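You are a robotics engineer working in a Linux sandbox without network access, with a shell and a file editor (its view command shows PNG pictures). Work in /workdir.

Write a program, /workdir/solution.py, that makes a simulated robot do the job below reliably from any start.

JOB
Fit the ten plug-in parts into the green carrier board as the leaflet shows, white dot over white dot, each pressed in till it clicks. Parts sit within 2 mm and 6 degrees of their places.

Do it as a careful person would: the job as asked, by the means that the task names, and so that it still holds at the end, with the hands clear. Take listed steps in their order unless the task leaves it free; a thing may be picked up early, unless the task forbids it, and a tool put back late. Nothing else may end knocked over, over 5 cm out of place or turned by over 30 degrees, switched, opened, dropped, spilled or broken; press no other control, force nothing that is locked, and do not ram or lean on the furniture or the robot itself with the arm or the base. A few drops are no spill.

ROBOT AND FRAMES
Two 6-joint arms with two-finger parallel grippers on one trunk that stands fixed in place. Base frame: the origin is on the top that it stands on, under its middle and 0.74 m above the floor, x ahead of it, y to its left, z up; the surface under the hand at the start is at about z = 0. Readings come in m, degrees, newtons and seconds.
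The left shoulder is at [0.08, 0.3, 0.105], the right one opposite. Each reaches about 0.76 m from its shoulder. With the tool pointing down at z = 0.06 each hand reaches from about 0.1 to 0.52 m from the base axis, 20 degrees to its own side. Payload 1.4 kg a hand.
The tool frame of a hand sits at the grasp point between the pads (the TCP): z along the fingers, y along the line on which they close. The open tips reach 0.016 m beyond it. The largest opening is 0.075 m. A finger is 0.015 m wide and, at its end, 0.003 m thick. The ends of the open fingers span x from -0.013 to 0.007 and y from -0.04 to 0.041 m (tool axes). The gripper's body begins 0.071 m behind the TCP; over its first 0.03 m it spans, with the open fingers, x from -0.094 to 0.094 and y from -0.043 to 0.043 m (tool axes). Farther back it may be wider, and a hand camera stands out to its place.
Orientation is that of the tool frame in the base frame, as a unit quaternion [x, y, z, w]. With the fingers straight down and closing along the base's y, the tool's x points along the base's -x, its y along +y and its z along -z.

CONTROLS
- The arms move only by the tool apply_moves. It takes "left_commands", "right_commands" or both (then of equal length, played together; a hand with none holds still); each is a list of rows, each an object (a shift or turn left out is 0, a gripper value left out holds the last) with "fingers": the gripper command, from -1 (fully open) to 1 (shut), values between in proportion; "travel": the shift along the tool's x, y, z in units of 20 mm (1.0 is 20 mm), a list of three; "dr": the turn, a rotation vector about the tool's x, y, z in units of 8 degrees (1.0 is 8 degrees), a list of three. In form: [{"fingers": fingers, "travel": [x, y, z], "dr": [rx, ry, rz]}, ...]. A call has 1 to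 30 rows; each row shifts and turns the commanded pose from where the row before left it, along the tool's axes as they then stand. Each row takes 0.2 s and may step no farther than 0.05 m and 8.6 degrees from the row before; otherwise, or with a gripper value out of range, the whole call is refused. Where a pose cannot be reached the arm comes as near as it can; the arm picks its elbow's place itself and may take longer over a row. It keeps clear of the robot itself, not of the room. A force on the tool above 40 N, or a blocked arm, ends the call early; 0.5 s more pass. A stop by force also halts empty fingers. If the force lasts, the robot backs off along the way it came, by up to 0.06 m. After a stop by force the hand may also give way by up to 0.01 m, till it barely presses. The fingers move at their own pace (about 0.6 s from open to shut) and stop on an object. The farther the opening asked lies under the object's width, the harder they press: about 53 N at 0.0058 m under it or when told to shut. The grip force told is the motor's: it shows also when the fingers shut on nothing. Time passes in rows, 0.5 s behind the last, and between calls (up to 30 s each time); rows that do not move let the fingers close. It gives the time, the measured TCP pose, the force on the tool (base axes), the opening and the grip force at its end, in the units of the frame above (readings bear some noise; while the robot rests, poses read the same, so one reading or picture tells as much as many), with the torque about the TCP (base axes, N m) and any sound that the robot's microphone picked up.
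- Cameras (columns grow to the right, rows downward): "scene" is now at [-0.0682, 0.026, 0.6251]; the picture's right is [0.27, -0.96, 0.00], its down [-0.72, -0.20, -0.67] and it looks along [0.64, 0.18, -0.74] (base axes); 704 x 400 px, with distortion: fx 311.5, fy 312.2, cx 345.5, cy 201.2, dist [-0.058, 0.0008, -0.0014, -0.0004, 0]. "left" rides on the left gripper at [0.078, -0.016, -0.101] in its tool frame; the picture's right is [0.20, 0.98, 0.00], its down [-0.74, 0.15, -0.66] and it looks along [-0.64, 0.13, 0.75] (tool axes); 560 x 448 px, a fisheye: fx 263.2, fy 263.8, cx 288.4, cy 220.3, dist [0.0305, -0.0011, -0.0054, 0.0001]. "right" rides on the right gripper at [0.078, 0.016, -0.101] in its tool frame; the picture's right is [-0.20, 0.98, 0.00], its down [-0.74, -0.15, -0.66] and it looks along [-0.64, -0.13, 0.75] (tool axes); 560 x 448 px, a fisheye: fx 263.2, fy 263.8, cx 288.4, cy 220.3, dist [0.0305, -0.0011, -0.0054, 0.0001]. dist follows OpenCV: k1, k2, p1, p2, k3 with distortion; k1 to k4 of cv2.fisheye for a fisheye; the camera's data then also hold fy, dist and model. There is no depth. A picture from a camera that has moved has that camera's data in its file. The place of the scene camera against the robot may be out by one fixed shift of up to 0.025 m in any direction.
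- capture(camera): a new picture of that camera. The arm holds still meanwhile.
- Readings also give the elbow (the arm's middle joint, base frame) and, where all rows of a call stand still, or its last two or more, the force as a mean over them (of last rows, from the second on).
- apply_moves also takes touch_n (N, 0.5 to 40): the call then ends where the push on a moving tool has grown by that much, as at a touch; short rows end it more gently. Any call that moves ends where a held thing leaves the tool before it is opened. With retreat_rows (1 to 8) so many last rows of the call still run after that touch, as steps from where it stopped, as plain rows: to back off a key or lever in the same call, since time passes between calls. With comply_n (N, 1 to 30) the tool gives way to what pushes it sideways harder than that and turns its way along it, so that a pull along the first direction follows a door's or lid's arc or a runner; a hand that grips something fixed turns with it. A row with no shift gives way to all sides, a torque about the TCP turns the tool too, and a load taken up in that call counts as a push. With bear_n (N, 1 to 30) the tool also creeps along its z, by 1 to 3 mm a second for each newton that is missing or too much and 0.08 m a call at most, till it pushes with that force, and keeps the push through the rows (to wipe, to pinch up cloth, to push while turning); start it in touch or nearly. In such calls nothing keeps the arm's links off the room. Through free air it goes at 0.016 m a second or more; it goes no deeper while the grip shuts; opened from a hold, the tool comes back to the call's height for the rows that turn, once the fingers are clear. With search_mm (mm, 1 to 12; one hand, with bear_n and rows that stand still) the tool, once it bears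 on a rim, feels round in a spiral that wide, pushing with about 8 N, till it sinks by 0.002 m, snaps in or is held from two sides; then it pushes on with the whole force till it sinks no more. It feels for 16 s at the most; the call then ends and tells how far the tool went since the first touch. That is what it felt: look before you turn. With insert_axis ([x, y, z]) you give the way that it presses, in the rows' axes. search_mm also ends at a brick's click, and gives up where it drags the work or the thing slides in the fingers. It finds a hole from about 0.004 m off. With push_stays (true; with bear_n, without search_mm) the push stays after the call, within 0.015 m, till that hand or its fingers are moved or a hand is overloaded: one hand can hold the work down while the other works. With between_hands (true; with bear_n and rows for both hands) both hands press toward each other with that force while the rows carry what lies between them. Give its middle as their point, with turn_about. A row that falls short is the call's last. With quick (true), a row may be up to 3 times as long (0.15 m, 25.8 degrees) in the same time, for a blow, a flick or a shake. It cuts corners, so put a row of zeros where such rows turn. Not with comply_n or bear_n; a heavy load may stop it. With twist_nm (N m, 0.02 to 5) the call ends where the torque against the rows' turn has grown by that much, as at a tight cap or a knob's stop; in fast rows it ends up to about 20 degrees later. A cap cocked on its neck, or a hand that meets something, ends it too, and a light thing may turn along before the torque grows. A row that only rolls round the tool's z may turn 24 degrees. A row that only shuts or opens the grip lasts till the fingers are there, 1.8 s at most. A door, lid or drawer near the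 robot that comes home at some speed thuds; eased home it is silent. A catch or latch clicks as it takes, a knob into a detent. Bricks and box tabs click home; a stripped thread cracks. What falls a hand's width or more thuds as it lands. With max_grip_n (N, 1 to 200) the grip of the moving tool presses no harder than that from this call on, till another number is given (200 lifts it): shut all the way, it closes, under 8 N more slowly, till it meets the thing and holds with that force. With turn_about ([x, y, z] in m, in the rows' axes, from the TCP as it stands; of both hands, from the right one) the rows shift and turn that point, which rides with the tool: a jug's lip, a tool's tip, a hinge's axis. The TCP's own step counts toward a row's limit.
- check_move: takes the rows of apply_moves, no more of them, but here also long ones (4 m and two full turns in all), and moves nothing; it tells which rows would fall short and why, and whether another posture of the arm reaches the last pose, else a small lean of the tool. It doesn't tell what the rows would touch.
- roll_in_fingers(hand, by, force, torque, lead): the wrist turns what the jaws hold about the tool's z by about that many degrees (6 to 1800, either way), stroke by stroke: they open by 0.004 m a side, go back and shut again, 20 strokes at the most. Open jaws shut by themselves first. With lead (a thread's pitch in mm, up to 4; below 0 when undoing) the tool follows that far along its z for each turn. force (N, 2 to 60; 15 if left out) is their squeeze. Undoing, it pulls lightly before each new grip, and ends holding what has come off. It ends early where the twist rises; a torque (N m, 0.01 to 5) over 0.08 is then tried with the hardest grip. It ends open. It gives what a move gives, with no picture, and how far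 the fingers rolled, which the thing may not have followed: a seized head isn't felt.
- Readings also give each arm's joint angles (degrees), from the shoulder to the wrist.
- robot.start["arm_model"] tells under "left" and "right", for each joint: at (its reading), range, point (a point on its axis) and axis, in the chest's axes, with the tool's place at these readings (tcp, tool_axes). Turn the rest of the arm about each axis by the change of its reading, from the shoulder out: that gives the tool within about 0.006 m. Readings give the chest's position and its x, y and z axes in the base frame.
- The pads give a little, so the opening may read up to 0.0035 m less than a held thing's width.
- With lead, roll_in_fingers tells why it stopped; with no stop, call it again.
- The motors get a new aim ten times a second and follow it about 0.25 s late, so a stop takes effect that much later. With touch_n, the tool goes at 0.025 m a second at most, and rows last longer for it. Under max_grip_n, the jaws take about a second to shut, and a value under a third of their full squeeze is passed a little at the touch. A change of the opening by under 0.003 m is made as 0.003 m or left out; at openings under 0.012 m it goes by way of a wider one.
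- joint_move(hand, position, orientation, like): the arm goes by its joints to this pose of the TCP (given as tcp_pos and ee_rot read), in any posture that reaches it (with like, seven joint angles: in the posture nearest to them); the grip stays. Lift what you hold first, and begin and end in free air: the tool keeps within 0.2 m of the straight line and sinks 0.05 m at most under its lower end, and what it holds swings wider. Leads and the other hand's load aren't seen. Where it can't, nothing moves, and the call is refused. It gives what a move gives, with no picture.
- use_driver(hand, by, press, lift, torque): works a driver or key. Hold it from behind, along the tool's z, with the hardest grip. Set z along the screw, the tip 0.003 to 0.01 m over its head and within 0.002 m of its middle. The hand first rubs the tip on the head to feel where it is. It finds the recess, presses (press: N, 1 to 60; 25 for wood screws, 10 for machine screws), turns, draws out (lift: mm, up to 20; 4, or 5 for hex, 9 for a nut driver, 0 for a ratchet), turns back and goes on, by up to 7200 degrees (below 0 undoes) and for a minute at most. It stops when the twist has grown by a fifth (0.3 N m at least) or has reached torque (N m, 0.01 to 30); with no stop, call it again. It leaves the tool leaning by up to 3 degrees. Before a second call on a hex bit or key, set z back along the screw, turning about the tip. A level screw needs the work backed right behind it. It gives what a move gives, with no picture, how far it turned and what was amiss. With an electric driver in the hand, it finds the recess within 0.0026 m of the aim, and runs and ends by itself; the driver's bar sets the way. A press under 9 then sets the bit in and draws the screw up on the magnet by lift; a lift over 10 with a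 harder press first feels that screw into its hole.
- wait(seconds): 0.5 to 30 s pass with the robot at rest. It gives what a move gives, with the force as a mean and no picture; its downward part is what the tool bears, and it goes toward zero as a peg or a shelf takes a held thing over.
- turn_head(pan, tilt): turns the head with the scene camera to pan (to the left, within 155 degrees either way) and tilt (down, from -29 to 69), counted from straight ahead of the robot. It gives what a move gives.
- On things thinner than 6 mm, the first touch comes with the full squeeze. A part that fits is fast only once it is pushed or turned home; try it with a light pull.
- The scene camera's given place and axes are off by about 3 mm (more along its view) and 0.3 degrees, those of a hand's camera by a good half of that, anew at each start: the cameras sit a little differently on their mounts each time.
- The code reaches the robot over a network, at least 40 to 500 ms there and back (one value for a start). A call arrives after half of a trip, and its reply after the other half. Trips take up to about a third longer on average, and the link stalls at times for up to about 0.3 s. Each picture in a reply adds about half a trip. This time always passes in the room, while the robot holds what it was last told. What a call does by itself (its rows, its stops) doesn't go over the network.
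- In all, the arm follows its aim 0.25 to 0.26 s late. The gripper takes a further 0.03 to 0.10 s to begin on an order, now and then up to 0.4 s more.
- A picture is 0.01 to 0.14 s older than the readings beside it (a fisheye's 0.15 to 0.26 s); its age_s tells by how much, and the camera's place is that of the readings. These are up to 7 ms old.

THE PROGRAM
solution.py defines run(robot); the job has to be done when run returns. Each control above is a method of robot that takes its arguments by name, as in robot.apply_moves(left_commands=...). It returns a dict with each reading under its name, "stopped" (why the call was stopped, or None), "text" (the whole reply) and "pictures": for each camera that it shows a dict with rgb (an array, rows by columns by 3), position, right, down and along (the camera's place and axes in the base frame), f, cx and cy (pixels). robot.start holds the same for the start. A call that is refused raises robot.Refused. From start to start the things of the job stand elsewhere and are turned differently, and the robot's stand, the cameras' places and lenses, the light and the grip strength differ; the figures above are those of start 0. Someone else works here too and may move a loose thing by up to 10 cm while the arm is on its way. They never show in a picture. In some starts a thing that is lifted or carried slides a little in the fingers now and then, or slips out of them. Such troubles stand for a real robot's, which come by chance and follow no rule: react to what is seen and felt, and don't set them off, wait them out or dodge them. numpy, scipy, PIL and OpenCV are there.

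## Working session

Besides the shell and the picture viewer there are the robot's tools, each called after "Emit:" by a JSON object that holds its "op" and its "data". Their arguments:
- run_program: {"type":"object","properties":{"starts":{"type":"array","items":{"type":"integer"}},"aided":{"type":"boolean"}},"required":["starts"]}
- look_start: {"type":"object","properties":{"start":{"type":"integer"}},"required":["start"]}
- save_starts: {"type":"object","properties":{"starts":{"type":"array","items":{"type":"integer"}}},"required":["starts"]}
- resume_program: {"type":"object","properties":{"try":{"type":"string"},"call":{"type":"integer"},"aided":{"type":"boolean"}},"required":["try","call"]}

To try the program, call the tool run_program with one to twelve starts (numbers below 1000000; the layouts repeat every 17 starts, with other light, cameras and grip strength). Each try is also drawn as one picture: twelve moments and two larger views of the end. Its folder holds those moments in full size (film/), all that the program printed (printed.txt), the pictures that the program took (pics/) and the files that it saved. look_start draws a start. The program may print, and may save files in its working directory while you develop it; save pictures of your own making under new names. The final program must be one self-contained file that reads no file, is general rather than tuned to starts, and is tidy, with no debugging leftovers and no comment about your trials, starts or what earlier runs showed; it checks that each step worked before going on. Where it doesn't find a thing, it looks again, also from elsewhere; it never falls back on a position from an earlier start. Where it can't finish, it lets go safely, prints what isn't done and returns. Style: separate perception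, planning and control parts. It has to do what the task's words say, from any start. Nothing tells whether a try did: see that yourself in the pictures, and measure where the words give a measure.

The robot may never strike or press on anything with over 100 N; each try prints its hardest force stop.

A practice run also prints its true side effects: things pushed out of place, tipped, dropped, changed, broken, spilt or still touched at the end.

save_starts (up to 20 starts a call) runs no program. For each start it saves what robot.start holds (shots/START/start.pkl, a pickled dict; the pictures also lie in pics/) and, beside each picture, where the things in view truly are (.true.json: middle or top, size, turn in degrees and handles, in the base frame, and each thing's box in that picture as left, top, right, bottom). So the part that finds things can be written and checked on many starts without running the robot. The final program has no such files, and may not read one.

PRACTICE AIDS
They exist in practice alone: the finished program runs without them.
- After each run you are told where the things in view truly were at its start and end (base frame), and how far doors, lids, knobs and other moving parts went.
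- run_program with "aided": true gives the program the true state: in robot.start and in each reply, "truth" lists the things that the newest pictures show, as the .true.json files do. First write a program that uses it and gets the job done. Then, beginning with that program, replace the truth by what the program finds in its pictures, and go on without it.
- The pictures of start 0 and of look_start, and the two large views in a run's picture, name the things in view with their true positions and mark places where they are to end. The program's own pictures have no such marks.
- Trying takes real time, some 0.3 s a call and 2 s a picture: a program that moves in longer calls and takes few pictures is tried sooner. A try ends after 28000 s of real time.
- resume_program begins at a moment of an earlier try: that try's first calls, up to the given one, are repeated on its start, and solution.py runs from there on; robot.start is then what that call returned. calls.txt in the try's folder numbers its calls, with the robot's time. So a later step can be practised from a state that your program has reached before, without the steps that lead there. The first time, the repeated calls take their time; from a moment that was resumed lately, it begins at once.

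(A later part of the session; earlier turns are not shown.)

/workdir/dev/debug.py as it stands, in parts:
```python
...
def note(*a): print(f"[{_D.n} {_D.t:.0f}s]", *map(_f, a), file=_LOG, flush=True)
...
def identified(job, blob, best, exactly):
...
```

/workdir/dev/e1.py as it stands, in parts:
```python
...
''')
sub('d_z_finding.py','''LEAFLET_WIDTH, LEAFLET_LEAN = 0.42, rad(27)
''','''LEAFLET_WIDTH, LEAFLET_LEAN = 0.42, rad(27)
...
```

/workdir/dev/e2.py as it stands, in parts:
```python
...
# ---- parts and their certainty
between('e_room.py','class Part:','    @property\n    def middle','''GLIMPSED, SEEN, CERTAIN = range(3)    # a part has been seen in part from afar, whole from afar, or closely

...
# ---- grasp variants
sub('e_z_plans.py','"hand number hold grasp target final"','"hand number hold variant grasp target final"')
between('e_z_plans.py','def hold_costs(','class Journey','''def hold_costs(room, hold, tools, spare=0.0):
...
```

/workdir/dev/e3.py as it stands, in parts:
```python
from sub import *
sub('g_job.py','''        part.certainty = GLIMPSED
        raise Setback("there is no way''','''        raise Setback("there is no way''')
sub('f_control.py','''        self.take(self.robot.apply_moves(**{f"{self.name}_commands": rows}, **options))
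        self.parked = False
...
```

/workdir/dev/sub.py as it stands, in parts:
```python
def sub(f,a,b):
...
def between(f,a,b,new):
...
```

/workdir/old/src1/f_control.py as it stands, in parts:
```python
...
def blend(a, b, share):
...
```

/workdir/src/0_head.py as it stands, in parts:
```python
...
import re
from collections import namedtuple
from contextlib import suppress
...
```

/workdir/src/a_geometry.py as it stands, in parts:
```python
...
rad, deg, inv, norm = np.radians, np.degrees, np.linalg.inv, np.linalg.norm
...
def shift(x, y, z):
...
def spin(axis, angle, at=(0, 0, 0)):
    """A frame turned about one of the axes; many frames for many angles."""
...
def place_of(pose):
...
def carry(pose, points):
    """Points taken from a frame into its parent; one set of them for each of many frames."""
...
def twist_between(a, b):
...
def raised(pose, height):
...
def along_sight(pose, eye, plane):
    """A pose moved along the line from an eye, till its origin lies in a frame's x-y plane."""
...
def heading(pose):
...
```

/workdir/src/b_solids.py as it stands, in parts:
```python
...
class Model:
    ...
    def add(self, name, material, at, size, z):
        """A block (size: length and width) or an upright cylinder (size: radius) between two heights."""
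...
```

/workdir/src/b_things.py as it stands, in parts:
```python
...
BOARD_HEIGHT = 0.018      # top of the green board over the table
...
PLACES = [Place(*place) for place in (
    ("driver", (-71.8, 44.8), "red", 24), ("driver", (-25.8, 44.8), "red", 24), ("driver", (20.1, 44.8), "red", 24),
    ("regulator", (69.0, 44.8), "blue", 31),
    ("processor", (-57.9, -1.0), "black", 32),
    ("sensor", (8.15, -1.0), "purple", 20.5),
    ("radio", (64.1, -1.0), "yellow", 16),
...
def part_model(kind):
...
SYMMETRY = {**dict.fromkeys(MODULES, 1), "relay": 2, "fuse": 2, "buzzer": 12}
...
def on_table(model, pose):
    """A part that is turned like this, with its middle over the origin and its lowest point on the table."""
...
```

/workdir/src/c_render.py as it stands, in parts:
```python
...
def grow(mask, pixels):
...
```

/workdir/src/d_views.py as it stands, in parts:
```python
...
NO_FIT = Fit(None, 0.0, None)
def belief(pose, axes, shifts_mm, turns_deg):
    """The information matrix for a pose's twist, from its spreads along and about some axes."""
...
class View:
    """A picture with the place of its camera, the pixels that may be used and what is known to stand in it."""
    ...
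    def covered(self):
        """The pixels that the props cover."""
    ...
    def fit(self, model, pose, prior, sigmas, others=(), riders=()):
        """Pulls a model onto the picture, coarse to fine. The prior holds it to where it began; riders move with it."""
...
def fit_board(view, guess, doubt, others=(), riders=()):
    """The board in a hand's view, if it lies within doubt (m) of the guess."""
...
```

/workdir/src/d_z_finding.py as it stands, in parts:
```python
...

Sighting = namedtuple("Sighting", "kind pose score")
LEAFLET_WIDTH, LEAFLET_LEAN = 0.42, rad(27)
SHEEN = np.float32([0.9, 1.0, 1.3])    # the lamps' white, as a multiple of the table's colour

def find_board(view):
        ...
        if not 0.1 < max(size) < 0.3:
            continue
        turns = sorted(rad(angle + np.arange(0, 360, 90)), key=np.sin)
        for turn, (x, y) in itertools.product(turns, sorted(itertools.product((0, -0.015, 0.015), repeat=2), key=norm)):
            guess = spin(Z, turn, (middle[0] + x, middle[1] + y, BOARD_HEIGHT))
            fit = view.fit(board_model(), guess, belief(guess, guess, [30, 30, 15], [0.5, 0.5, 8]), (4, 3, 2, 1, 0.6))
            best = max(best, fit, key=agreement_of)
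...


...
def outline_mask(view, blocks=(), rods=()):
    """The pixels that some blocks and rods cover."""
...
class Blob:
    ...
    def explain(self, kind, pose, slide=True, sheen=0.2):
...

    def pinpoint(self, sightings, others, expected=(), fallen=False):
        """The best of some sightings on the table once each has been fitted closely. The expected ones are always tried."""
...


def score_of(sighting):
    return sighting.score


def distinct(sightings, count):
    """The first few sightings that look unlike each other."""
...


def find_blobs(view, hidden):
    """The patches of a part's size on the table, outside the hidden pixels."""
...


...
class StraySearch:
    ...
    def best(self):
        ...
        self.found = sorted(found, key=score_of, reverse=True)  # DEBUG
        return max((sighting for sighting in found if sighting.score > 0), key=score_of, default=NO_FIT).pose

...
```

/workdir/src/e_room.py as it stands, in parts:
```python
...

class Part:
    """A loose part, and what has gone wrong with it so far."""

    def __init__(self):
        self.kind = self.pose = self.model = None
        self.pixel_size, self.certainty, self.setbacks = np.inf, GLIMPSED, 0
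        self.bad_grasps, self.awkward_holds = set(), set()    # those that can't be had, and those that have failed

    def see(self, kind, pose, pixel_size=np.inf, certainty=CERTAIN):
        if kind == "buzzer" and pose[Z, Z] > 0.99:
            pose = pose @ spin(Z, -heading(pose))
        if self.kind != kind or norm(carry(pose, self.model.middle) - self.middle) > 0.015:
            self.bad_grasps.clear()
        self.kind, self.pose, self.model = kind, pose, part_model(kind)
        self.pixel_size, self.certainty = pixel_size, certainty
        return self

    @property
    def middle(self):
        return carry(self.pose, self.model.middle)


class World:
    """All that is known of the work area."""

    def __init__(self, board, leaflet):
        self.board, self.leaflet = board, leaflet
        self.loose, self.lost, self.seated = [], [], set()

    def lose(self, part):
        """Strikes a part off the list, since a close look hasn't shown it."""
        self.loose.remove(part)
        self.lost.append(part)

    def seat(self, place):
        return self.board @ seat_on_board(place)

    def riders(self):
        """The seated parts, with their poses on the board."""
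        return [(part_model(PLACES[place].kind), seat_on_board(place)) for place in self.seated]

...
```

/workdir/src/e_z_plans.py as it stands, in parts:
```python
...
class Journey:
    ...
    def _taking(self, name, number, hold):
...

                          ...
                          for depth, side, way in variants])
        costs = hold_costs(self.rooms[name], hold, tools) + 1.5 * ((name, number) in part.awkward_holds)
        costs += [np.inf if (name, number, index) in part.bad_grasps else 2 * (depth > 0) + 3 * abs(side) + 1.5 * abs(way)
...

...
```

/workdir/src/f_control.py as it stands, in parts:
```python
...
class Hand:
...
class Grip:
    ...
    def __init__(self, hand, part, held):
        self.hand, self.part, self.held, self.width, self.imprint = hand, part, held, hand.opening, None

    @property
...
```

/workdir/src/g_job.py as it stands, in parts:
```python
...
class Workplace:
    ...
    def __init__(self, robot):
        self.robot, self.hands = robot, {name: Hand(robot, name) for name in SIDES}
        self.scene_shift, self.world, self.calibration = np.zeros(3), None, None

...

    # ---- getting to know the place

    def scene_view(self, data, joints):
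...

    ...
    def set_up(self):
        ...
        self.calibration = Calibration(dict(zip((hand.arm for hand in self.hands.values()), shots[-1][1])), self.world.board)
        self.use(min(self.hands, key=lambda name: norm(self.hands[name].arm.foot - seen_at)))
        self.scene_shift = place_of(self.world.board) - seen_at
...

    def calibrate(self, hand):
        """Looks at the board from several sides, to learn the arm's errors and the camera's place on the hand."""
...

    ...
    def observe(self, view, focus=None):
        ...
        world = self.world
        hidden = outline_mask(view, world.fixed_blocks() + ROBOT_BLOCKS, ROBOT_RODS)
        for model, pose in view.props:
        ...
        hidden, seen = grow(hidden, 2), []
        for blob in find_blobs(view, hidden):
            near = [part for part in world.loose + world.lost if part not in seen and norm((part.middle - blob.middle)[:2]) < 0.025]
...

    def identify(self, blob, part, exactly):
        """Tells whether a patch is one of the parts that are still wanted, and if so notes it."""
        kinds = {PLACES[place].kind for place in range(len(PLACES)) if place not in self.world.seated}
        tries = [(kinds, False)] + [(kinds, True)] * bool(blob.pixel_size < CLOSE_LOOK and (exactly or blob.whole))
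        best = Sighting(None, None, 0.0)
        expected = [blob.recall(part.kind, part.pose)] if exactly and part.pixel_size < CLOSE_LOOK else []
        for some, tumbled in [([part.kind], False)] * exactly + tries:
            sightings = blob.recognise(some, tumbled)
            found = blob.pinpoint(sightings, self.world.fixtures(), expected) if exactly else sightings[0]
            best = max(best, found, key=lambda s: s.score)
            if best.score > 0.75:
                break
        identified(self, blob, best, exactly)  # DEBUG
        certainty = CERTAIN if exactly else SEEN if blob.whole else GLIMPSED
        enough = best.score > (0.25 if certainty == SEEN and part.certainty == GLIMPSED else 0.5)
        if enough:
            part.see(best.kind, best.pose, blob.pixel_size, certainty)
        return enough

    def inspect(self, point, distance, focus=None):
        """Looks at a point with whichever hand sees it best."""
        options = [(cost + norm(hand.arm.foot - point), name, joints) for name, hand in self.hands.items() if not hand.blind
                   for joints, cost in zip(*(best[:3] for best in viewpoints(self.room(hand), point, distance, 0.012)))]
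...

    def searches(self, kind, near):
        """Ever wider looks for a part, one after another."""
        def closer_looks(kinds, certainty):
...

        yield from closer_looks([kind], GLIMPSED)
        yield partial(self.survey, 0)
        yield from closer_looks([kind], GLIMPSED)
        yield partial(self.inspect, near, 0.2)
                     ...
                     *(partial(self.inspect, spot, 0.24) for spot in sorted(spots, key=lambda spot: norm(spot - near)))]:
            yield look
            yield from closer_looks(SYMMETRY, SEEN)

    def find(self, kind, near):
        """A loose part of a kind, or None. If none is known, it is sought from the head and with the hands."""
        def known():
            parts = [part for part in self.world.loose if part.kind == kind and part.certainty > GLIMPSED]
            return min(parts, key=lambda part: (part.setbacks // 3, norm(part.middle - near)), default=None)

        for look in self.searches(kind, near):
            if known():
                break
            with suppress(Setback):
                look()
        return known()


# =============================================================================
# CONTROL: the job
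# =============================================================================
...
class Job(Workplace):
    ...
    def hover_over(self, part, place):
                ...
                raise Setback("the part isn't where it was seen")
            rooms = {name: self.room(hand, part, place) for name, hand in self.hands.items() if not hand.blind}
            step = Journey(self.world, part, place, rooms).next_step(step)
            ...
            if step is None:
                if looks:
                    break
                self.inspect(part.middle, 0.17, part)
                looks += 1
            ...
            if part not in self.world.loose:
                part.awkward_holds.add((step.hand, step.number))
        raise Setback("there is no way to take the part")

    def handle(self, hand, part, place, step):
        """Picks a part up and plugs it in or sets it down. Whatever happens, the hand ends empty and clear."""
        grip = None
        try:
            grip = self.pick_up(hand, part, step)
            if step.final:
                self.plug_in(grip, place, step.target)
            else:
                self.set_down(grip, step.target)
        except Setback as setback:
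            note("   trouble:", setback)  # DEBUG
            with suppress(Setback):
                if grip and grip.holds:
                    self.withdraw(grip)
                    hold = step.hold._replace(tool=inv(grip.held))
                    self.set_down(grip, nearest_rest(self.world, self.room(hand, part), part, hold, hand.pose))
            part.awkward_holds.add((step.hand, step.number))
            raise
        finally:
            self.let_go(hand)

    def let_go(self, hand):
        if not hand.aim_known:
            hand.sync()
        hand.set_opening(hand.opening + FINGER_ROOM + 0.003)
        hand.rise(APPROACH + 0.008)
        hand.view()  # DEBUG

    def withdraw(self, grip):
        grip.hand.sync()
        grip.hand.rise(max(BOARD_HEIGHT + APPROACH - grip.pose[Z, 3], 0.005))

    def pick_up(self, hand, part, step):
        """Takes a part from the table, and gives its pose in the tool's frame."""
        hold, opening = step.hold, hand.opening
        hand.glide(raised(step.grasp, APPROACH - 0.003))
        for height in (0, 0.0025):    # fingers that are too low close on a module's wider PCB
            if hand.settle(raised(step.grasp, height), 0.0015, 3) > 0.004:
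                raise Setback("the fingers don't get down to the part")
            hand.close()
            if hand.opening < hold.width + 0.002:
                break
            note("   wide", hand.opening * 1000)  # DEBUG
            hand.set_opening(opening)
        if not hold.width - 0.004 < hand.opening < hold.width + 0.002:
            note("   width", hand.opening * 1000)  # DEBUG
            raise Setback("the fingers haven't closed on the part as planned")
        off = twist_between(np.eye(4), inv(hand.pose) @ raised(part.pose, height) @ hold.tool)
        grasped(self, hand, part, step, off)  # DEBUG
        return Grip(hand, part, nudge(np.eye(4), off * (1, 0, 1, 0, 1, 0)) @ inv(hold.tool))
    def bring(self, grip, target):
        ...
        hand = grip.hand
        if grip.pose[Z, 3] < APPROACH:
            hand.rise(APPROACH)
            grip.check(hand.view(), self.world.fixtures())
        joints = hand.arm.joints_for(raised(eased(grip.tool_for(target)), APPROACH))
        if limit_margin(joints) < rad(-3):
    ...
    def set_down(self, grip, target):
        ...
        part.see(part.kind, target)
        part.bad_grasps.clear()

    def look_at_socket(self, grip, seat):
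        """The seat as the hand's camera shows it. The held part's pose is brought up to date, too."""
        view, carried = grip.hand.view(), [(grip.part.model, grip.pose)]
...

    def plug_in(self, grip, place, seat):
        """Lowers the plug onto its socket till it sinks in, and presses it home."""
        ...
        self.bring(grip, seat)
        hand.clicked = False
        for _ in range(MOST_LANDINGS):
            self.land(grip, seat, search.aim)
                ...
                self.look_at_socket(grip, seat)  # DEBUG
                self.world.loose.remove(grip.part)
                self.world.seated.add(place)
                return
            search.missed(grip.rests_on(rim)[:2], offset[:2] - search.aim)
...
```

```bash
cd /workdir && cat src/d_views.py && cat dev/r10.py && cat build.py
```

```text
Fit = namedtuple("Fit", "pose agreement information")
NO_FIT = Fit(None, 0.0, None)


def belief(pose, axes, shifts_mm, turns_deg):
    """The information matrix for a pose's twist, from its spreads along and about some axes."""
    turn = np.kron(np.eye(2), axes[:3, :3].T @ pose[:3, :3])
    return turn.T @ np.diag(np.r_[np.multiply(shifts_mm, MM), rad(turns_deg)] ** -2.0) @ turn


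class View:
    """A picture with the place of its camera, the pixels that may be used and what is known to stand in it."""

    def __init__(self, picture, camera, usable, props=()):
        self.picture, self.camera, self.usable, self.props = picture, camera, usable, list(props)
        self._grounds = {}
        self.light = self._table_colour()

    def _meet(self, rays, height):
        rays = rays @ self.camera[:3, :3].T
        return place_of(self.camera) + rays * (height - self.camera[Z, 3]) / np.minimum(rays[..., Z:], -1e-3)

    def point_at(self, pixel, height):
        return self._meet(self.picture.rays(pixel), height)

    def ground(self, height=0.0, step=1):
        """For each pixel, the point of a level plane that it shows."""
        if (height, step) not in self._grounds:
            self._grounds[height, step] = self._meet(self.picture.ray_table(1)[::step, ::step], height)
        return self._grounds[height, step]

    def _table_colour(self):
        """The commonest light, warm colour in the work area."""
        chosen = self.usable[::3, ::3] & in_work_area(self.ground(step=3))
        colours = self.picture.rgb[::3, ::3][chosen if chosen.sum() > 200 else self.usable[::3, ::3]]
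        warmth = np.log((colours[:, :2] + 0.02) / (colours[:, 1:] + 0.02))
        warm = (np.abs(warmth - (0.12, 0.22)) < (0.17, 0.16)).all(1) & (colours[:, 1] > 0.2)
        return np.median(colours[warm] if warm.sum() > 50 else colours, 0)

    @cached_property
    def contrast(self):
        """For each pixel, its colour as a multiple of the table's colour round about."""
        smooth, table = blur(self.picture.rgb, 0.7) + 0.02, self.light + 0.02
        for tint, darkest, sigma in ((0.16, 0.35, 6), (0.1, 0.7, 3)):
            weight = (table_like(smooth / table, tint, darkest) & self.usable).astype(np.float32)
            weight = cv2.erode(weight, np.ones((3, 3)))[::4, ::4, None].repeat(3, -1)
            known = blur(smooth[::4, ::4] * weight, sigma) + 1e-3 * (self.light + 0.02)
            table = cv2.resize(known / (blur(weight, sigma) + 1e-3), self.picture.size)
        return smooth / table

    @cached_property
    def bare(self):
        """Which pixels show the bare table."""
        return table_like(self.contrast, 0.13, 0.55) & self.usable

    def pixels(self, points):
        return self.picture.project(carry(inv(self.camera), points))

    def sees(self, points):
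        """Which of the points fall on usable pixels."""
        local = carry(inv(self.camera), points)
        pixels = np.round(self.picture.project(local)).astype(int)
        inside = (local[..., 2] > 0.01) & ((pixels >= 0) & (pixels < self.picture.size)).all(-1)
        pixels[~inside] = 0
        return inside & self.usable[pixels[..., 1], pixels[..., 0]]

    def shows_bare(self, point, hidden):
        """Whether the table is plainly empty where a thing should be."""
        if not self.sees(point[None])[0] or norm(point - place_of(self.camera)) > 2.2 * self.camera[Z, 3]:
            return False
        col, row = self.pixels(point).round().astype(int)
        return (self.bare & ~hidden)[max(row - 2, 0):row + 3, max(col - 2, 0):col + 3].all()

    def window(self, model, pose, margin):
        return self.picture.window(carry(inv(self.camera) @ pose, model.outline), margin)

    def drawing(self, things, window=None, fine=2):
        things = [(model, inv(self.camera) @ pose) for model, pose in things]
        return Drawing(self.picture, things, window or (0, 0, *self.picture.size), fine)

    def draw(self, model, pose, others=(), fine=2, margin=12):
        """A drawing of the model, with all else that is known, in a window round it; None if it is out of sight."""
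        window = self.window(model, pose, margin)
        if min(window[2] - window[0], window[3] - window[1]) < margin + 4:
            return None
        return self.drawing([(model, pose), *others, *self.props], window, fine)

    def misfit(self, things, window):
        """How much of a window some things leave unexplained, whatever their faces' colours."""
        drawing = self.drawing([*things, *self.props], window)
        usable = self.usable[drawing.pixels]
        drawn = drawing.paint(drawing.seen_colours(usable, drawing.expected * self.light, 3), LENS_BLUR)
        error = np.sqrt(self.picture.rgb[drawing.pixels] / self.light) - np.sqrt(drawn / self.light)
        return np.log1p((error ** 2).sum(-1) / 0.12 ** 2)[usable].sum()

    def covered(self):
        """The pixels that the props cover."""
        return self.drawing(self.props, fine=1).face > 0

    def fit(self, model, pose, prior, sigmas, others=(), riders=()):
        """Pulls a model onto the picture, coarse to fine. The prior holds it to where it began; riders move with it."""
        anchor, back = pose, inv(self.camera)
        for sigma in sigmas:
            company = [*others, *((rider, pose @ place) for rider, place in riders)]
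            drawing = self.draw(model, pose, company, fine=1 if sigma > 2.2 else 2 if sigma > 0.8 else 3)
            if drawing is None:
                return NO_FIT
            usable, colours = self.usable[drawing.pixels], drawing.expected * self.light
            if sigma < 2:
                colours = drawing.seen_colours(usable, colours, 3)
            match = Match(drawing, 0, back @ pose, colours, usable, sigma)
            if match.count < 20:
                return NO_FIT
            for _ in range(12):
                information, pull = match.normal_equations(back @ pose)
                step = np.linalg.solve(information + prior, pull - prior @ twist_between(anchor, pose))
                pose = nudge(pose, step)
                if norm(step[:3]) < 0.02 * MM:
                    break
        return Fit(pose, match.agreement(back @ pose), information)


def table_like(contrast, tint, darkest):
    logs = np.log(contrast)
    return ((np.hypot(logs[..., 0] - logs[..., 1], logs[..., 2] - logs[..., 1]) < tint)
            & (contrast[..., 1] > darkest) & (contrast[..., 1] < 1.6))


def in_work_area(points):
    return (points[..., 0] > -0.02) & (points[..., 0] < 0.62) & (np.abs(points[..., 1]) < 0.7)


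def hand_view(data, arm, joints, opening):
    picture, tool, opening = Picture(data), arm.true_pose(joints), round(max(opening, 0) / MM, 1)
    bulk = Drawing(picture, [(gripper_bulk(round(opening)), inv(arm.mount))], (0, 0, *picture.size), 1)
    return View(picture, tool @ arm.mount, picture.valid & ~grow(bulk.cover(0) > 0, 3), [(finger_model(opening), tool)])


def fit_fingers(view, others):
    """Where the camera sits on the gripper, going by the fingers in its picture."""
    (model, tool), = view.props
    fit = View(view.picture, view.camera, view.usable).fit(
        model, tool, belief(tool, tool, [2] * 3, [0.03] * 3), (3, 2, 1.2, 0.8), others)
    return NO_FIT if fit.pose is None else fit._replace(pose=inv(fit.pose) @ view.camera)


def fit_board(view, guess, doubt, others=(), riders=()):
    """The board in a hand's view, if it lies within doubt (m) of the guess."""
    model, loose = board_model(), belief(guess, guess, [30] * 3, [6] * 3)
    if doubt > 0.008:
        steps = np.arange(-int(doubt / 0.014), int(doubt / 0.014) + 1) * 0.014
        best = NO_FIT
        for x, y in sorted(itertools.product(steps, steps), key=norm):
            best = max(best, view.fit(model, shift(x, y, 0) @ guess, loose, (9, 6, 4, 2.5), others, riders), key=agreement_of)
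            if best.agreement > 0.72:
                break
        guess = best.pose
    fit = NO_FIT if guess is None else view.fit(model, guess, loose, (4, 2.5, 1.9, 1.5, 1, 1), others, riders)
    return fit if fit.agreement > 0.62 else NO_FIT


def facing_camera(view, point):
    """A frame with its z along the line of sight to a point."""
    along = unit(point - place_of(view.camera))
    right = unit(np.cross(view.camera[:3, Y], along))
    return frame(np.array([right, np.cross(along, right), along]).T)


def fit_held(view, model, tool, held, others=()):
    """A held part's pose in the tool's frame. One picture can't tell its distance well, so that is kept, like its turn."""
    pose = tool @ held
    sight = facing_camera(view, place_of(pose))
    prior = belief(pose, sight, (2, 2, 0.05), [np.inf] * 3) + belief(pose, tool, [np.inf, 0.5, np.inf], [0.05] * 3)
    window, way = view.window(model, pose, 16), unit(np.cross(sight[:3, Z], tool[:3, Y]))
    fits = [view.fit(model, shift(*way * slid * MM) @ pose, prior, (1.9, 1.2, 0.7), others) for slid in (0, -2.5, 2.5, -5, 5)]
    fits = [fit for fit in fits if fit.agreement > 0.3]
    best = min(fits, default=NO_FIT, key=lambda fit: view.misfit([(model, fit.pose), *others], window)
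               * (1 + 10 * gap_between(pose, fit.pose)[0]))
    fit_held.all = [(round(float(twist_between(pose, f.pose)[:3] @ pose[:3, :3].T @ way * 1000), 1), round(f.agreement, 2), round(view.misfit([(model, f.pose), *others], window))) for f in fits]  # DEBUG
    return NO_FIT if best.pose is None else best._replace(pose=inv(tool) @ best.pose)


class Imprint:
    """How a held part looks between the fingers. It tells whether the part has slid since."""

    REACH = 8

    def __init__(self, view, model, pose):
        drawing = view.draw(model, pose, margin=self.REACH + 1)
        self.pixels, self.mask = drawing.pixels, ~grow(drawing.cover(0) < 0.5, 2) & view.usable[drawing.pixels]
        self.pattern = self._pattern(view)[self.REACH:-self.REACH, self.REACH:-self.REACH]

    def _pattern(self, view):
        return band_pass(view.picture.rgb[self.pixels], self.mask, 0.8, flatten=1) * self.mask[..., None]

    def matches(self, view):
        _, likeness, _, at = cv2.minMaxLoc(cv2.matchTemplate(self._pattern(view), self.pattern, cv2.TM_CCOEFF_NORMED))
        self.last = round(likeness, 2), at[0] - self.REACH, at[1] - self.REACH  # DEBUG
        return likeness > 0.5 and norm(np.subtract(at, self.REACH)) < 1.5


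def agreement_of(fit):
    return fit.agreement


class Calibration:
    """Finds the board's place and the arms' errors together, from the hands' views of the board."""

    BOARD_SPREAD = np.r_[0.02, 0.02, rad(0.5)]
    # An arm's errors: the twist of its foot, the joints' zeros, the twist of its tool.
    ARM_USUAL = np.r_[0, 0, 0, rad([0, -0.7, 0]), np.zeros(9), rad([-0.1, -0.45, 0])]
    ARM_SPREAD = np.r_[[15 * MM] * 3, rad([0.25, 0.3, 0.1]), rad([2.5] * 6), [1.0 * MM] * 3, rad([0.15] * 3)]
    SIGHTING_SPREAD = np.r_[[0.7 * MM] * 3, rad([0.3, 0.4, 0.2])]
    READING_SPREAD = 3 * MM       # of the TCP's place in the posture that an arm starts in

    def __init__(self, start_joints, board):
        self.start_joints, self.first_board, self.board = start_joints, board, board
        self.sightings = {arm: [] for arm in start_joints}
        self.spread = np.r_[self.BOARD_SPREAD, np.tile(self.ARM_SPREAD, len(start_joints))]
        self.state = np.zeros(len(self.spread))

    def add(self, arm, joints, board_in_camera):
        self.sightings[arm].append((joints, inv(board_in_camera)))
        self.solve()

    def solve(self):
        self.state = least_squares(self._errors, self.state, x_scale=self.spread, loss="soft_l1", max_nfev=10).x
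        self._errors(self.state)

    def _errors(self, state):
        self.board = nudge(self.first_board, np.r_[state[:2], 0, 0, 0, state[2]])
        errors = [state / self.spread]
        for (arm, start), values in zip(self.start_joints.items(), np.split(state[3:], len(self.start_joints))):
            foot, arm.joint_errors, tool = np.split(values + self.ARM_USUAL, 3)
            arm.base_error, arm.tool_error = nudge(shift(*arm.foot), foot) @ shift(*-arm.foot), nudge(np.eye(4), tool)
            errors.append(place_of(arm.true_pose(start) - arm.read_pose(start)) / self.READING_SPREAD)
            if self.sightings[arm]:
                joints, cameras = map(np.array, zip(*self.sightings[arm]))
                twists = twist_between(arm.true_pose(joints), self.board @ cameras @ inv(arm.mount))
                errors.append((twists / self.SIGHTING_SPREAD).ravel())
        return np.concatenate(errors)
from r4 import *
from lib import backdrop_of
gs=groups()
off=[e for e in E_ if not e['on'] and e['tag']!='table']; offs=[g for g in [off[i:i+3] for i in range(0,len(off),3)] if g[0]['run'][9:] in ('6','15') or g[0]['n']==413]
for g,kind in ([(g,None) for g in gs]+[(g,k) for g,k in zip(offs*2,list(SYMMETRY)*2)][:8])[int(sys.argv[1])::2]:
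    views=[corrected(e) for e in g]; w=World(g[0]['wboard'],shift(0.6,0,0)); w.seated=g[0]['seated']; k=kind or g[0]['kind']; m=part_model(k); c=np.array(g[0]['t']['centre'])
    t0=time.time(); s=StraySearch(views,w,k); p=s.best()
    print('X' if kind else '',g[0]['run'][9:],k,g[0]['t']['tilt'],' | '.join(f"{sc*1e6:.0f} d{norm(carry(p,m.middle)-c)*1000:.0f} t{deg(np.arccos(p[2,2])):.0f}" for _,p,sc in s.found[:6] if sc>0),f'{time.time()-t0:.0f}s',flush=True)
    if not kind and p is not None: pickle.dump((w,k,p),open(f'/workdir/tmp/stray_{g[0]["run"][9:]}_{k}.pkl','wb'))
import glob, re, sys
parts=[open(f).read().strip('\n') for f in sorted(glob.glob('/workdir/src/*.py'))]
text='\n\n\n'.join(parts)+'\n'
out='/workdir/solution.py'
if sys.argv[1]=='final':
    text=''.join(l for l in text.splitlines(True) if not l.rstrip().endswith('# DEBUG')).replace("except Setback as setback:","except Setback:")
    out=sys.argv[2] if len(sys.argv)>2 else out
else:
    text='import os; os.environ.setdefault("OPENBLAS_NUM_THREADS","1")\n'+text+open('/workdir/dev/debug.py').read()
    if len(sys.argv)>2: text+='\n'+open(sys.argv[2]).read()
open(out,'w').write(text)
compile(text,'solution','exec'); print(len(text.splitlines()),'lines')
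```

```bash
cd /workdir/dev && cat sub.py && cat > e40.py <<'EOF'
from sub import *
S='/workdir/src/'
sub(S+'0_head.py',"from collections import namedtuple","from collections import Counter, namedtuple")
# ---- finding
between(S+'d_z_finding.py','    def pinpoint(self','def score_of(','''    def pinpoint(self, sightings, others, fallen=False):
        """The best of some sightings on the table, once each has been fitted closely."""
        results, tilt = [], 12 if fallen else 0.1
        for kind, pose, _ in sightings:
            model = part_model(kind)
            pose, agreement, _ = self.view.fit(model, pose, belief(pose, np.eye(4), [10, 10, 1.5], [tilt, tilt, 10]),
                                               (3, 2, 1.2, 0.7), others)
            if pose is None:
                continue
            if pose[Z, Z] > 0.97:
                pose = spin(Z, heading(pose), place_of(pose))
            height = on_table(model, pose)[Z, 3]
            score = (agreement + max(self.explain(kind, pose, False, sheen).score for sheen in (0, 0.3, 0.55))) / 2
            score -= 10 * max(abs(pose[Z, 3] - height) - 0.004, 0) + 0.09 * fallen
            results.append(Sighting(kind, along_sight(pose, place_of(self.view.camera), shift(0, 0, height)), score))
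        self.results = sorted(results, key=lambda s: -s.score)  # DEBUG
        return max(results, key=score_of, default=NO_SIGHTING)


''')
sub(S+'d_z_finding.py','''Sighting = namedtuple("Sighting", "kind pose score")
''','''Sighting = namedtuple("Sighting", "kind pose score")
NO_SIGHTING = Sighting(None, None, 0.0)
''')
between(S+'d_z_finding.py','def distinct(','def find_blobs(','''def distinct(sightings, count, margin=np.inf):
    """The first few sightings that look unlike each other and score within a margin of the very first."""
    chosen = []
    for new in sightings:
        if len(chosen) == count or new.score < sightings[0].score - margin:
            break
        alike = new.pose @ spin(Z, np.linspace(0, 2 * np.pi, SYMMETRY[new.kind], endpoint=False))
        if all(old.kind != new.kind or norm(twist_between(alike, old.pose)[:, 3:], axis=1).min() > rad(35) for old in chosen):
            chosen.append(new)
    return chosen


''')
sub(S+'d_z_finding.py',"key=score_of, default=NO_FIT).pose","key=score_of, default=NO_SIGHTING).pose")
# ---- room
between(S+'e_room.py','class Part:','    def seat(self','''class Part:
    """A loose part, and what has gone wrong with it so far. A stray one has fallen onto the board."""

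    def __init__(self):
        self.kind = self.pose = self.model = None
        self.pixel_size, self.certainty, self.stray, self.setbacks = np.inf, GLIMPSED, False, 0
        self.bad_grasps, self.failed_holds = set(), Counter()    # those that can't be had, and those that were tried in vain

    def see(self, kind, pose, pixel_size=np.inf, certainty=CERTAIN, stray=False):
        if kind == "buzzer":    # it is round, so its x may be taken as level
            pose = pose @ spin(Z, -heading(pose) if pose[Z, Z] > 0.99 else np.arctan2(-pose[Z, X], pose[Z, Y]))
        if self.kind != kind or norm(carry(pose, self.model.middle) - self.middle) > 0.015:
            self.bad_grasps.clear()
        self.kind, self.pose, self.model = kind, pose, part_model(kind)
        self.pixel_size, self.certainty, self.stray = pixel_size, certainty, stray
        return self

    @property
    def middle(self):
        return carry(self.pose, self.model.middle)

    @property
    def stands(self):
        """Whether it stands upright on the table."""
        return self.pose[Z, Z] > 0.99 and not self.stray


class World:
    """All that is known of the work area."""

    def __init__(self, board, leaflet):
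        self.board, self.leaflet = board, leaflet
        self.loose, self.lost, self.seated, self.fallen_kinds = [], [], set(), set()

    def lose(self, part):
        """Strikes a part off the list, since it isn't where it was thought to be."""
        self.loose.remove(part)
        self.lost.append(part)

    def drop(self, part, pose):
        """Notes that a part has fallen from some pose."""
        self.lose(part.see(part.kind, shift(*carry(pose, part.model.middle)[:2], 0) @ on_table(part.model, pose)))
        self.fallen_kinds.add(part.kind)

    def wanted_kinds(self):
        return [place.kind for index, place in enumerate(PLACES) if index not in self.seated]

''')
# ---- job
J=S+'g_job.py'
between(J,'    def calibrate(self','            doubt =','''    def views_round(self, hand, point, distance, count):
        """A hand's views of a point from several sides."""
        joints, costs = viewpoints(self.room(hand), point, distance, 0.04)
        joints = joints[costs < costs.min(initial=np.inf) + 0.7]
        chosen = list(joints[spread_out(joints * (2, 2, 2, 1.5, 1.5, 1), count)])
        while chosen:
            with suppress(Setback):
                self.travel(hand, chosen.pop(int(norm(chosen - hand.joints, axis=1).argmin())), 0.05)
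                yield hand.view()

    def calibrate(self, hand):
        """Looks at the board from several sides, to learn the arm's errors and the camera's place on the hand."""
        arm, mounts = hand.arm, []
        for view in self.views_round(hand, place_of(self.world.board), 0.21, 6):
''')
sub(J,"self.scene_shift, self.world, self.calibration = np.zeros(3), None, None","self.scene_shift, self.world, self.calibration, self.sought = np.zeros(3), None, None, None")
sub(J,"self.use(min(self.hands, key=lambda name: norm(self.hands[name].arm.foot - seen_at)))","self.use_nearest(seen_at)")
sub(J,'''    # ---- getting to know the place
''','''    def use_nearest(self, point):
        return self.use(min(self.hands.values(), key=lambda hand: (hand.blind, norm(hand.arm.foot - point))).name)

    # ---- getting to know the place
''')
between(J,'        hidden = outline_mask(view, world.fixed_blocks()','        for blob in find_blobs','''        hidden, seen = grow(outline_mask(view, world.fixed_blocks() + ROBOT_BLOCKS, ROBOT_RODS) | view.covered(), 2), []
''')
between(J,'    def identify(self','    def inspect(self','''    def identify(self, blob, part, exactly):
        """Tells whether a patch is one of the parts that are still wanted, and if so notes it."""
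        best = self.pinpoint(blob, part) if exactly else blob.recognise(set(self.world.wanted_kinds()))[0]
        identified(self, blob, best, exactly)  # DEBUG
        certainty = CERTAIN if exactly else SEEN if blob.whole else GLIMPSED
        least = 0.1 if self.world.fallen_kinds else 0.25
        enough = best.score > (least if certainty == SEEN and part.certainty == GLIMPSED else 0.5)
        if enough:
            part.see(best.kind, best.pose, blob.pixel_size, certainty)
        return enough

    def pinpoint(self, blob, part):
        """The exact pose of what a patch shows: the part that is expected, another one, or one that has tumbled."""
        fixtures, good = self.world.fixtures(), 0.75
        best = blob.pinpoint([blob.recall(part.kind, part.pose), *distinct(blob.recognise([part.kind]), 5, 0.2)], fixtures)
        if best.score < good:
            best = max(best, blob.pinpoint(distinct(blob.recognise(set(self.world.wanted_kinds())), 5, 0.2), fixtures), key=score_of)
        if best.score < good and blob.pixel_size < CLOSE_LOOK:
            best = max(best, blob.pinpoint(distinct(blob.recognise_fallen(self.sought), 10, 0.2), fixtures, True), key=score_of)
        return best

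''')
sub(J,'''    def searches(self, kind, near):
''','''    def search_board(self, kind, near):
        """Looks from several sides for a part that has fallen onto the board."""
        world, views = self.world, []
        point = blend(world.board, shift(*near[:2], BOARD_HEIGHT), 0.5 * (norm(near - place_of(world.board)) < 0.16))[:3, 3]
        for view in self.views_round(self.use_nearest(point), point, 0.16, 4):
            board = fit_board(view, world.board, 0, riders=world.riders())
            if board.pose is not None:
                views.append(View(view.picture, world.board @ inv(board.pose) @ view.camera, view.usable & ~grow(view.covered(), 2)))
        search = StraySearch(views, world, kind)  # DEBUG
        pose = StraySearch(views, world, kind).best() if len(views) > 1 else None
        strayed(self, views, kind, pose)  # DEBUG
        if pose is not None:
            part = next((part for part in reversed(world.lost) if part.kind == kind), Part())
            world.lost = [other for other in world.lost if other is not part]
            world.loose.append(part.see(kind, pose, 0, stray=True))

    def searches(self, kind, near):
'''.replace("        search = StraySearch(views, world, kind)  # DEBUG\n",""))
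sub(J,'''        yield from closer_looks([kind], GLIMPSED)
        yield partial(self.survey, 0)
''','''        if kind in self.world.fallen_kinds:
            yield partial(self.inspect, near, 0.2)
            yield partial(self.search_board, kind, near)
        yield from closer_looks([kind], GLIMPSED)
        yield partial(self.survey, 0)
''')
sub(J,'''            yield look
            yield from closer_looks(SYMMETRY, SEEN)
''','''            yield look
            yield from closer_looks(SYMMETRY, SEEN)
        yield partial(self.search_board, kind, place_of(self.world.board))
''')
between(J,'    def find(self','# ====','''    def find(self, kind, near):
        """A loose part of a kind, or None. It is sought if none is known, or if one has fallen and may be in the way."""
        def known():
            return [part for part in self.world.loose if part.kind == kind and part.certainty > GLIMPSED]

        self.sought = kind
        count = self.world.wanted_kinds().count(kind) if kind in self.world.fallen_kinds else 1
        for look in self.searches(kind, near):
            if len(known()) >= count or any(part.stray for part in known()):
                break
            with suppress(Setback):
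                look()
        return min(known(), key=lambda part: (part.setbacks // 3, not part.stray, norm(part.middle - near)), default=None)


''')
sub(J,"rooms = {name: self.room(hand, part, place) for","rooms = {name: self.room(hand, part, None if part.stray else place) for")
sub(J,'''                if looks:
                    break
''','''                if looks or part.stray:
                    break
''')
sub(J,'''                continue
            self.observe(self.hand_view(hand), part)
''','''                continue
            if part.stray:
                return step
            self.observe(self.hand_view(hand), part)
''')
sub(J,'''                part.awkward_holds.add((step.hand, step.number))
        raise Setback("there is no way''','''                part.failed_holds[step.hand, step.number] += 1
        raise Setback("there is no way''')
between(J,'    def handle(self','    def pick_up(','''    def handle(self, hand, part, place, step):
        """Picks a part up and plugs it in or sets it down. Whatever happens, the hand ends empty and clear."""
        grip, hand.clicked = None, False
        try:
            grip = self.pick_up(hand, part, step)
            hand.rise(APPROACH)
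            grip.check(hand.view(), self.world.fixtures())
            if step.final:
                self.plug_in(grip, step.target)
            else:
                self.set_down(grip, step.target)
        except Setback as setback:
            note("   trouble:", setback)  # DEBUG
            part.failed_holds[step.hand, step.number] += 1
            if grip and grip.holds and not hand.clicked:
                self.put_back(grip, step.hold)
            raise
        finally:
            last_pose = grip.pose if grip else part.pose
            self.let_go(hand)
            if step.final and hand.clicked:
                self.world.loose.remove(part)
                self.world.seated.add(place)
            elif part.stray or (grip and not grip.set_down):
                note("   FELL", last_pose)  # DEBUG
                self.world.drop(part, last_pose)

    def let_go(self, hand):
        """Opens the fingers and draws them up; a second try follows a stop."""
        opening = hand.opening + FINGER_ROOM + 0.003
        for _ in range(2):
            with suppress(Setback):
                if not hand.aim_known:
                    hand.sync()
                hand.set_opening(opening)
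                hand.rise(APPROACH + 0.008)
                hand.view()  # DEBUG
                return

    def put_back(self, grip, hold):
        """Sets a part down on the table after a setback."""
        hand, part = grip.hand, grip.part
        hand.sync()
        hand.rise(max(BOARD_HEIGHT + APPROACH - grip.pose[Z, 3], 0.005))
        self.set_down(grip, nearest_rest(self.world, self.room(hand, part), part, hold._replace(tool=inv(grip.held)), hand.pose))

''')
between(J,'    def pick_up(','        off = twist_between(np.eye(4)','''    def pick_up(self, hand, part, step):
        """Closes the fingers on a part, and gives the grip."""
        hold, opening = step.hold, hand.opening
        slack = 0.002 if part.stands else 0.006
        hand.glide(raised(step.grasp, APPROACH - 0.003))
        for height in (0, 0.0025):    # fingers that are too low close on a module's wider PCB
            if hand.settle(raised(step.grasp, height), 0.0015, 3) > 0.004:
                raise Setback("the fingers don't get down to the part")
            hand.close()
            if hand.opening < hold.width + slack:
                break
            note("   wide", hand.opening * 1000)  # DEBUG
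            hand.set_opening(opening)
        if not max(hold.width - slack - 0.002, 0.005) < hand.opening < min(hold.width + slack, opening - 0.001):
            note("   width", hand.opening * 1000)  # DEBUG
            raise Setback("the fingers haven't closed on the part as planned")
''')
sub(J,'''        if grip.pose[Z, 3] < APPROACH:
            hand.rise(APPROACH)
            grip.check(hand.view(), self.world.fixtures())
''','')
sub(J,'''        part.bad_grasps.clear()

''','''        part.bad_grasps.clear()
        grip.set_down = True

''')
sub(J,"def plug_in(self, grip, place, seat):","def plug_in(self, grip, seat):")
sub(J,'''        hand.clicked = False
        for _ in range(MOST_LANDINGS):''','''        for _ in range(MOST_LANDINGS):''')
sub(J,'''                self.world.loose.remove(grip.part)
                self.world.seated.add(place)
''','')
sub(S+'f_control.py','''        self.hand, self.part, self.held, self.width, self.imprint = hand, part, held, hand.opening, None
''','''        self.hand, self.part, self.held, self.width = hand, part, held, hand.opening
        self.imprint, self.set_down = None, False
''')
sub(S+'e_z_plans.py',"1.5 * ((name, number) in part.awkward_holds)","1.5 * part.failed_holds[name, number]")
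EOF
python e40.py && grep -n "awkward" ../src/* ; cat p1.py | head -40; cat plan_test.py | head -40; cat lib.py | head -30
```

```text
def sub(f,a,b):
    f='/workdir/src/'+f; s=open(f).read(); assert s.count(a)==1,(f,s.count(a),a); open(f,'w').write(s.replace(a,b))
def between(f,a,b,new):
    f='/workdir/src/'+f; s=open(f).read(); i=s.index(a); j=s.index(b,i) if b else len(s); open(f,'w').write(s[:i]+new+s[j:])
from lib import *
def setup(e):
    w=World(e['board'],e['leaflet']); w.seated=e['seated']; me=None
    for k,p,d,is_me,bad in e['loose']:
        part=Part().see(k,p,certainty=(0 if d else 2) if isinstance(d,(bool,np.bool_)) else d); w.loose.append(part)
        if is_me: me=part
    arms={}
    for n,(je,te,mo,be) in e['arms'].items():
        a=Arm(n); a.joint_errors,a.tool_error,a.mount,a.base_error=je,te,mo,be; arms[n]=a
    return w,me,arms
PARK=rad(-80),0.22,0.15
def rooms_of(w,me,arms,place):
    return {n:Room(a,w.blocks(me,place),arm_rods(o,o.posture(*PARK))) for (n,a),o in zip(arms.items(),list(arms.values())[::-1])}
if __name__=='__main__':
    L=load(sys.argv[1]); e=[e for e in L['log'] if e['h']=='plan'][-1]
    w,me,arms=setup(e); rooms=rooms_of(w,me,arms,int(sys.argv[2])); print(me.middle, me.bad_holds, {n:deg(a.joint_errors) for n,a in arms.items()})
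    for n,room in rooms.items():
        for i,h in enumerate(holds_of(me.kind)):
            t=me.pose@h.tool
            if not usable(t[None])[0]: continue
            t=eased(t); q=room.arm.joints_for(t); m=limit_margin(q)
            if m<-0.3: continue
            f=room.clearance(q[None],h.width+FINGER_ROOM)
            print(n,i,'w',h.width,'pitch %.0f'%deg(pitch_of(t)),'margin %.1f'%deg(m),deg(q).round(),np.ravel(f)*1000)
from truth import *
arms={h:Arm(h) for h in SIDES}
park={h:a.posture(rad(-80),0.22,0.15) for h,a in arms.items()}
for st in eval(sys.argv[1]):
    w=true_world(st); line=[]; t0=time.time(); print('start',st,'board',place_of(w.board),round(deg(heading(w.board))),len(w.loose),'parts')
    now=dict(park)
    for place in [0,1,2,3,4,5,6,9,7,8]:
        kind=PLACES[place].kind; c=[p for p in w.loose if p.kind==kind]
        if not c: line.append(kind+':missing'); continue
        part=c[0]; txt=kind[:4]+':'
        for n in range(6):
            rooms={h:Room(a,w.blocks(part,place),arm_rods(arms[o],park[o])) for (h,a),o in zip(arms.items(),list(arms)[::-1])}
            j=Journey(w,part,place,rooms); s=j.next_step()
            if s is None: txt+=f'NONE at {part.middle} plug {j.plugging.min():.1f}'; break
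            a=arms[s.hand]; t=s.grasp; txt+='C' if abs(t[2,1])>0.05 else ''; t2=eased(s.target@s.hold.tool)
            txt+=f'{s.hand[0]}{deg(pitch_of(t)):.0f}>{deg(pitch_of(t2)):.0f}'.replace('-0>','0>').replace('>-0','>0').replace('0>0','')+(f'({j.cost:.1f})' if n==0 else '')+' '
            q1=a.joints_for(raised(t,APPROACH)); q2=a.joints_for(raised(t2,APPROACH))
            o='left' if s.hand=='right' else 'right'
            if now[o] is not park[o]:
                if route(Room(arms[o],w.blocks(),arm_rods(a,park[s.hand])),now[o],park[o],0.04) is None: txt+='NOPARK '
                now[o]=park[o]
            if route(Room(a,w.blocks(),arm_rods(arms[o],park[o])),now[s.hand],q1,s.hold.width+FINGER_ROOM) is None: txt+='NOROUTE1 '
            if route(Room(a,w.blocks(part),arm_rods(arms[o],park[o])),q1,q2,s.hold.width,carry(inv(s.hold.tool),part.model.outline)) is None: txt+='NOROUTE2 '
            now[s.hand]=q2
            if s.final: w.loose.remove(part); w.seated.add(place); break
            part.pose=s.target
        line.append(txt)
    print('   ',' | '.join(line),round(time.time()-t0,1),flush=True)
import os; os.environ.setdefault("OPENBLAS_NUM_THREADS","1")
import sys, glob, pickle, time, json
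sys.path.insert(0,'/workdir/dev')
for _f in sorted(glob.glob('/workdir/src/*.py')): exec(compile(open(_f).read(),_f,'exec'))
from base import sheet,label,zoom
np.set_printoptions(precision=3, suppress=True, linewidth=170)
def pics(run): return [x for x in pickle.load(open(f'/workdir/runs/{run}/log.pkl','rb')) if x[0]=='pic']
def u8(x,k=1): 
    x=np.clip(x*255,0,255).astype(np.uint8)
    return cv2.resize(x,None,fx=k,fy=k,interpolation=cv2.INTER_CUBIC) if k!=1 else x
SC=np.r_[[1000]*3,[57.296]*3]
NAMES={'motor driver module':'driver','regulator module':'regulator','processor module':'processor','motion sensor module':'sensor','radio module':'radio','power relay':'relay','fuse cartridge':'fuse','round buzzer':'buzzer'}

def load(run):
    run=glob.glob(f'/workdir/runs/{run}*')[0]
    L=pickle.load(open(run+'/log.pkl','rb'))
    for h in SIDES:
        fs=sorted((f for f in glob.glob(f'{run}/pics/*_{h}.png') if not os.path.basename(f).startswith('000')),key=lambda f:int(os.path.basename(f).split('_')[0]))
        es=[e for e in L['log'] if e['h']==h]
        for e,f in zip(es[::-1],fs[::-1]) if len(fs)==len(es) else zip(es,fs): e['file']=f
    return L
def entry(L,n): return next(e for e in L['log'] if e['n']==n)
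def view_of(e):
    d=dict(e['data']); 
    d['rgb']=cv2.imread(e['file'])[...,::-1]
    arm=Arm(e['h']); arm.mount=e['mount']
    pic=Picture(d); op=round(max(e['opening'],0)/MM,1)
    bulk = Drawing(pic, [(gripper_bulk(round(op)), inv(arm.mount))], (0, 0, *pic.size), 1)
    return View(pic,e['camera'],pic.valid & ~grow(bulk.cover(0) > 0, 3),[(finger_model(op),e['tool'])])
def overlay(view,items,centre,half=60,k=4,only=None):Traceback (most recent call last):
  File "/workdir/dev/e40.py", line 3, in <module>
    sub(S+'0_head.py',"from collections import namedtuple","from collections import Counter, namedtuple")
    ~~~^^^^^^^^^^^^^^^^^^^^^^^^^^^^^^^^^^^^^^^^^^^^^^^^^^^^^^^^^^^^^^^^^^^^^^^^^^^^^^^^^^^^^^^^^^^^^^^^^^
  File "/workdir/dev/sub.py", line 2, in sub
    f='/workdir/src/'+f; s=open(f).read(); assert s.count(a)==1,(f,s.count(a),a); open(f,'w').write(s.replace(a,b))
                           ~~~~^^^
FileNotFoundError: [Errno 2] No such file or directory: '/workdir/src//workdir/src/0_head.py'
```

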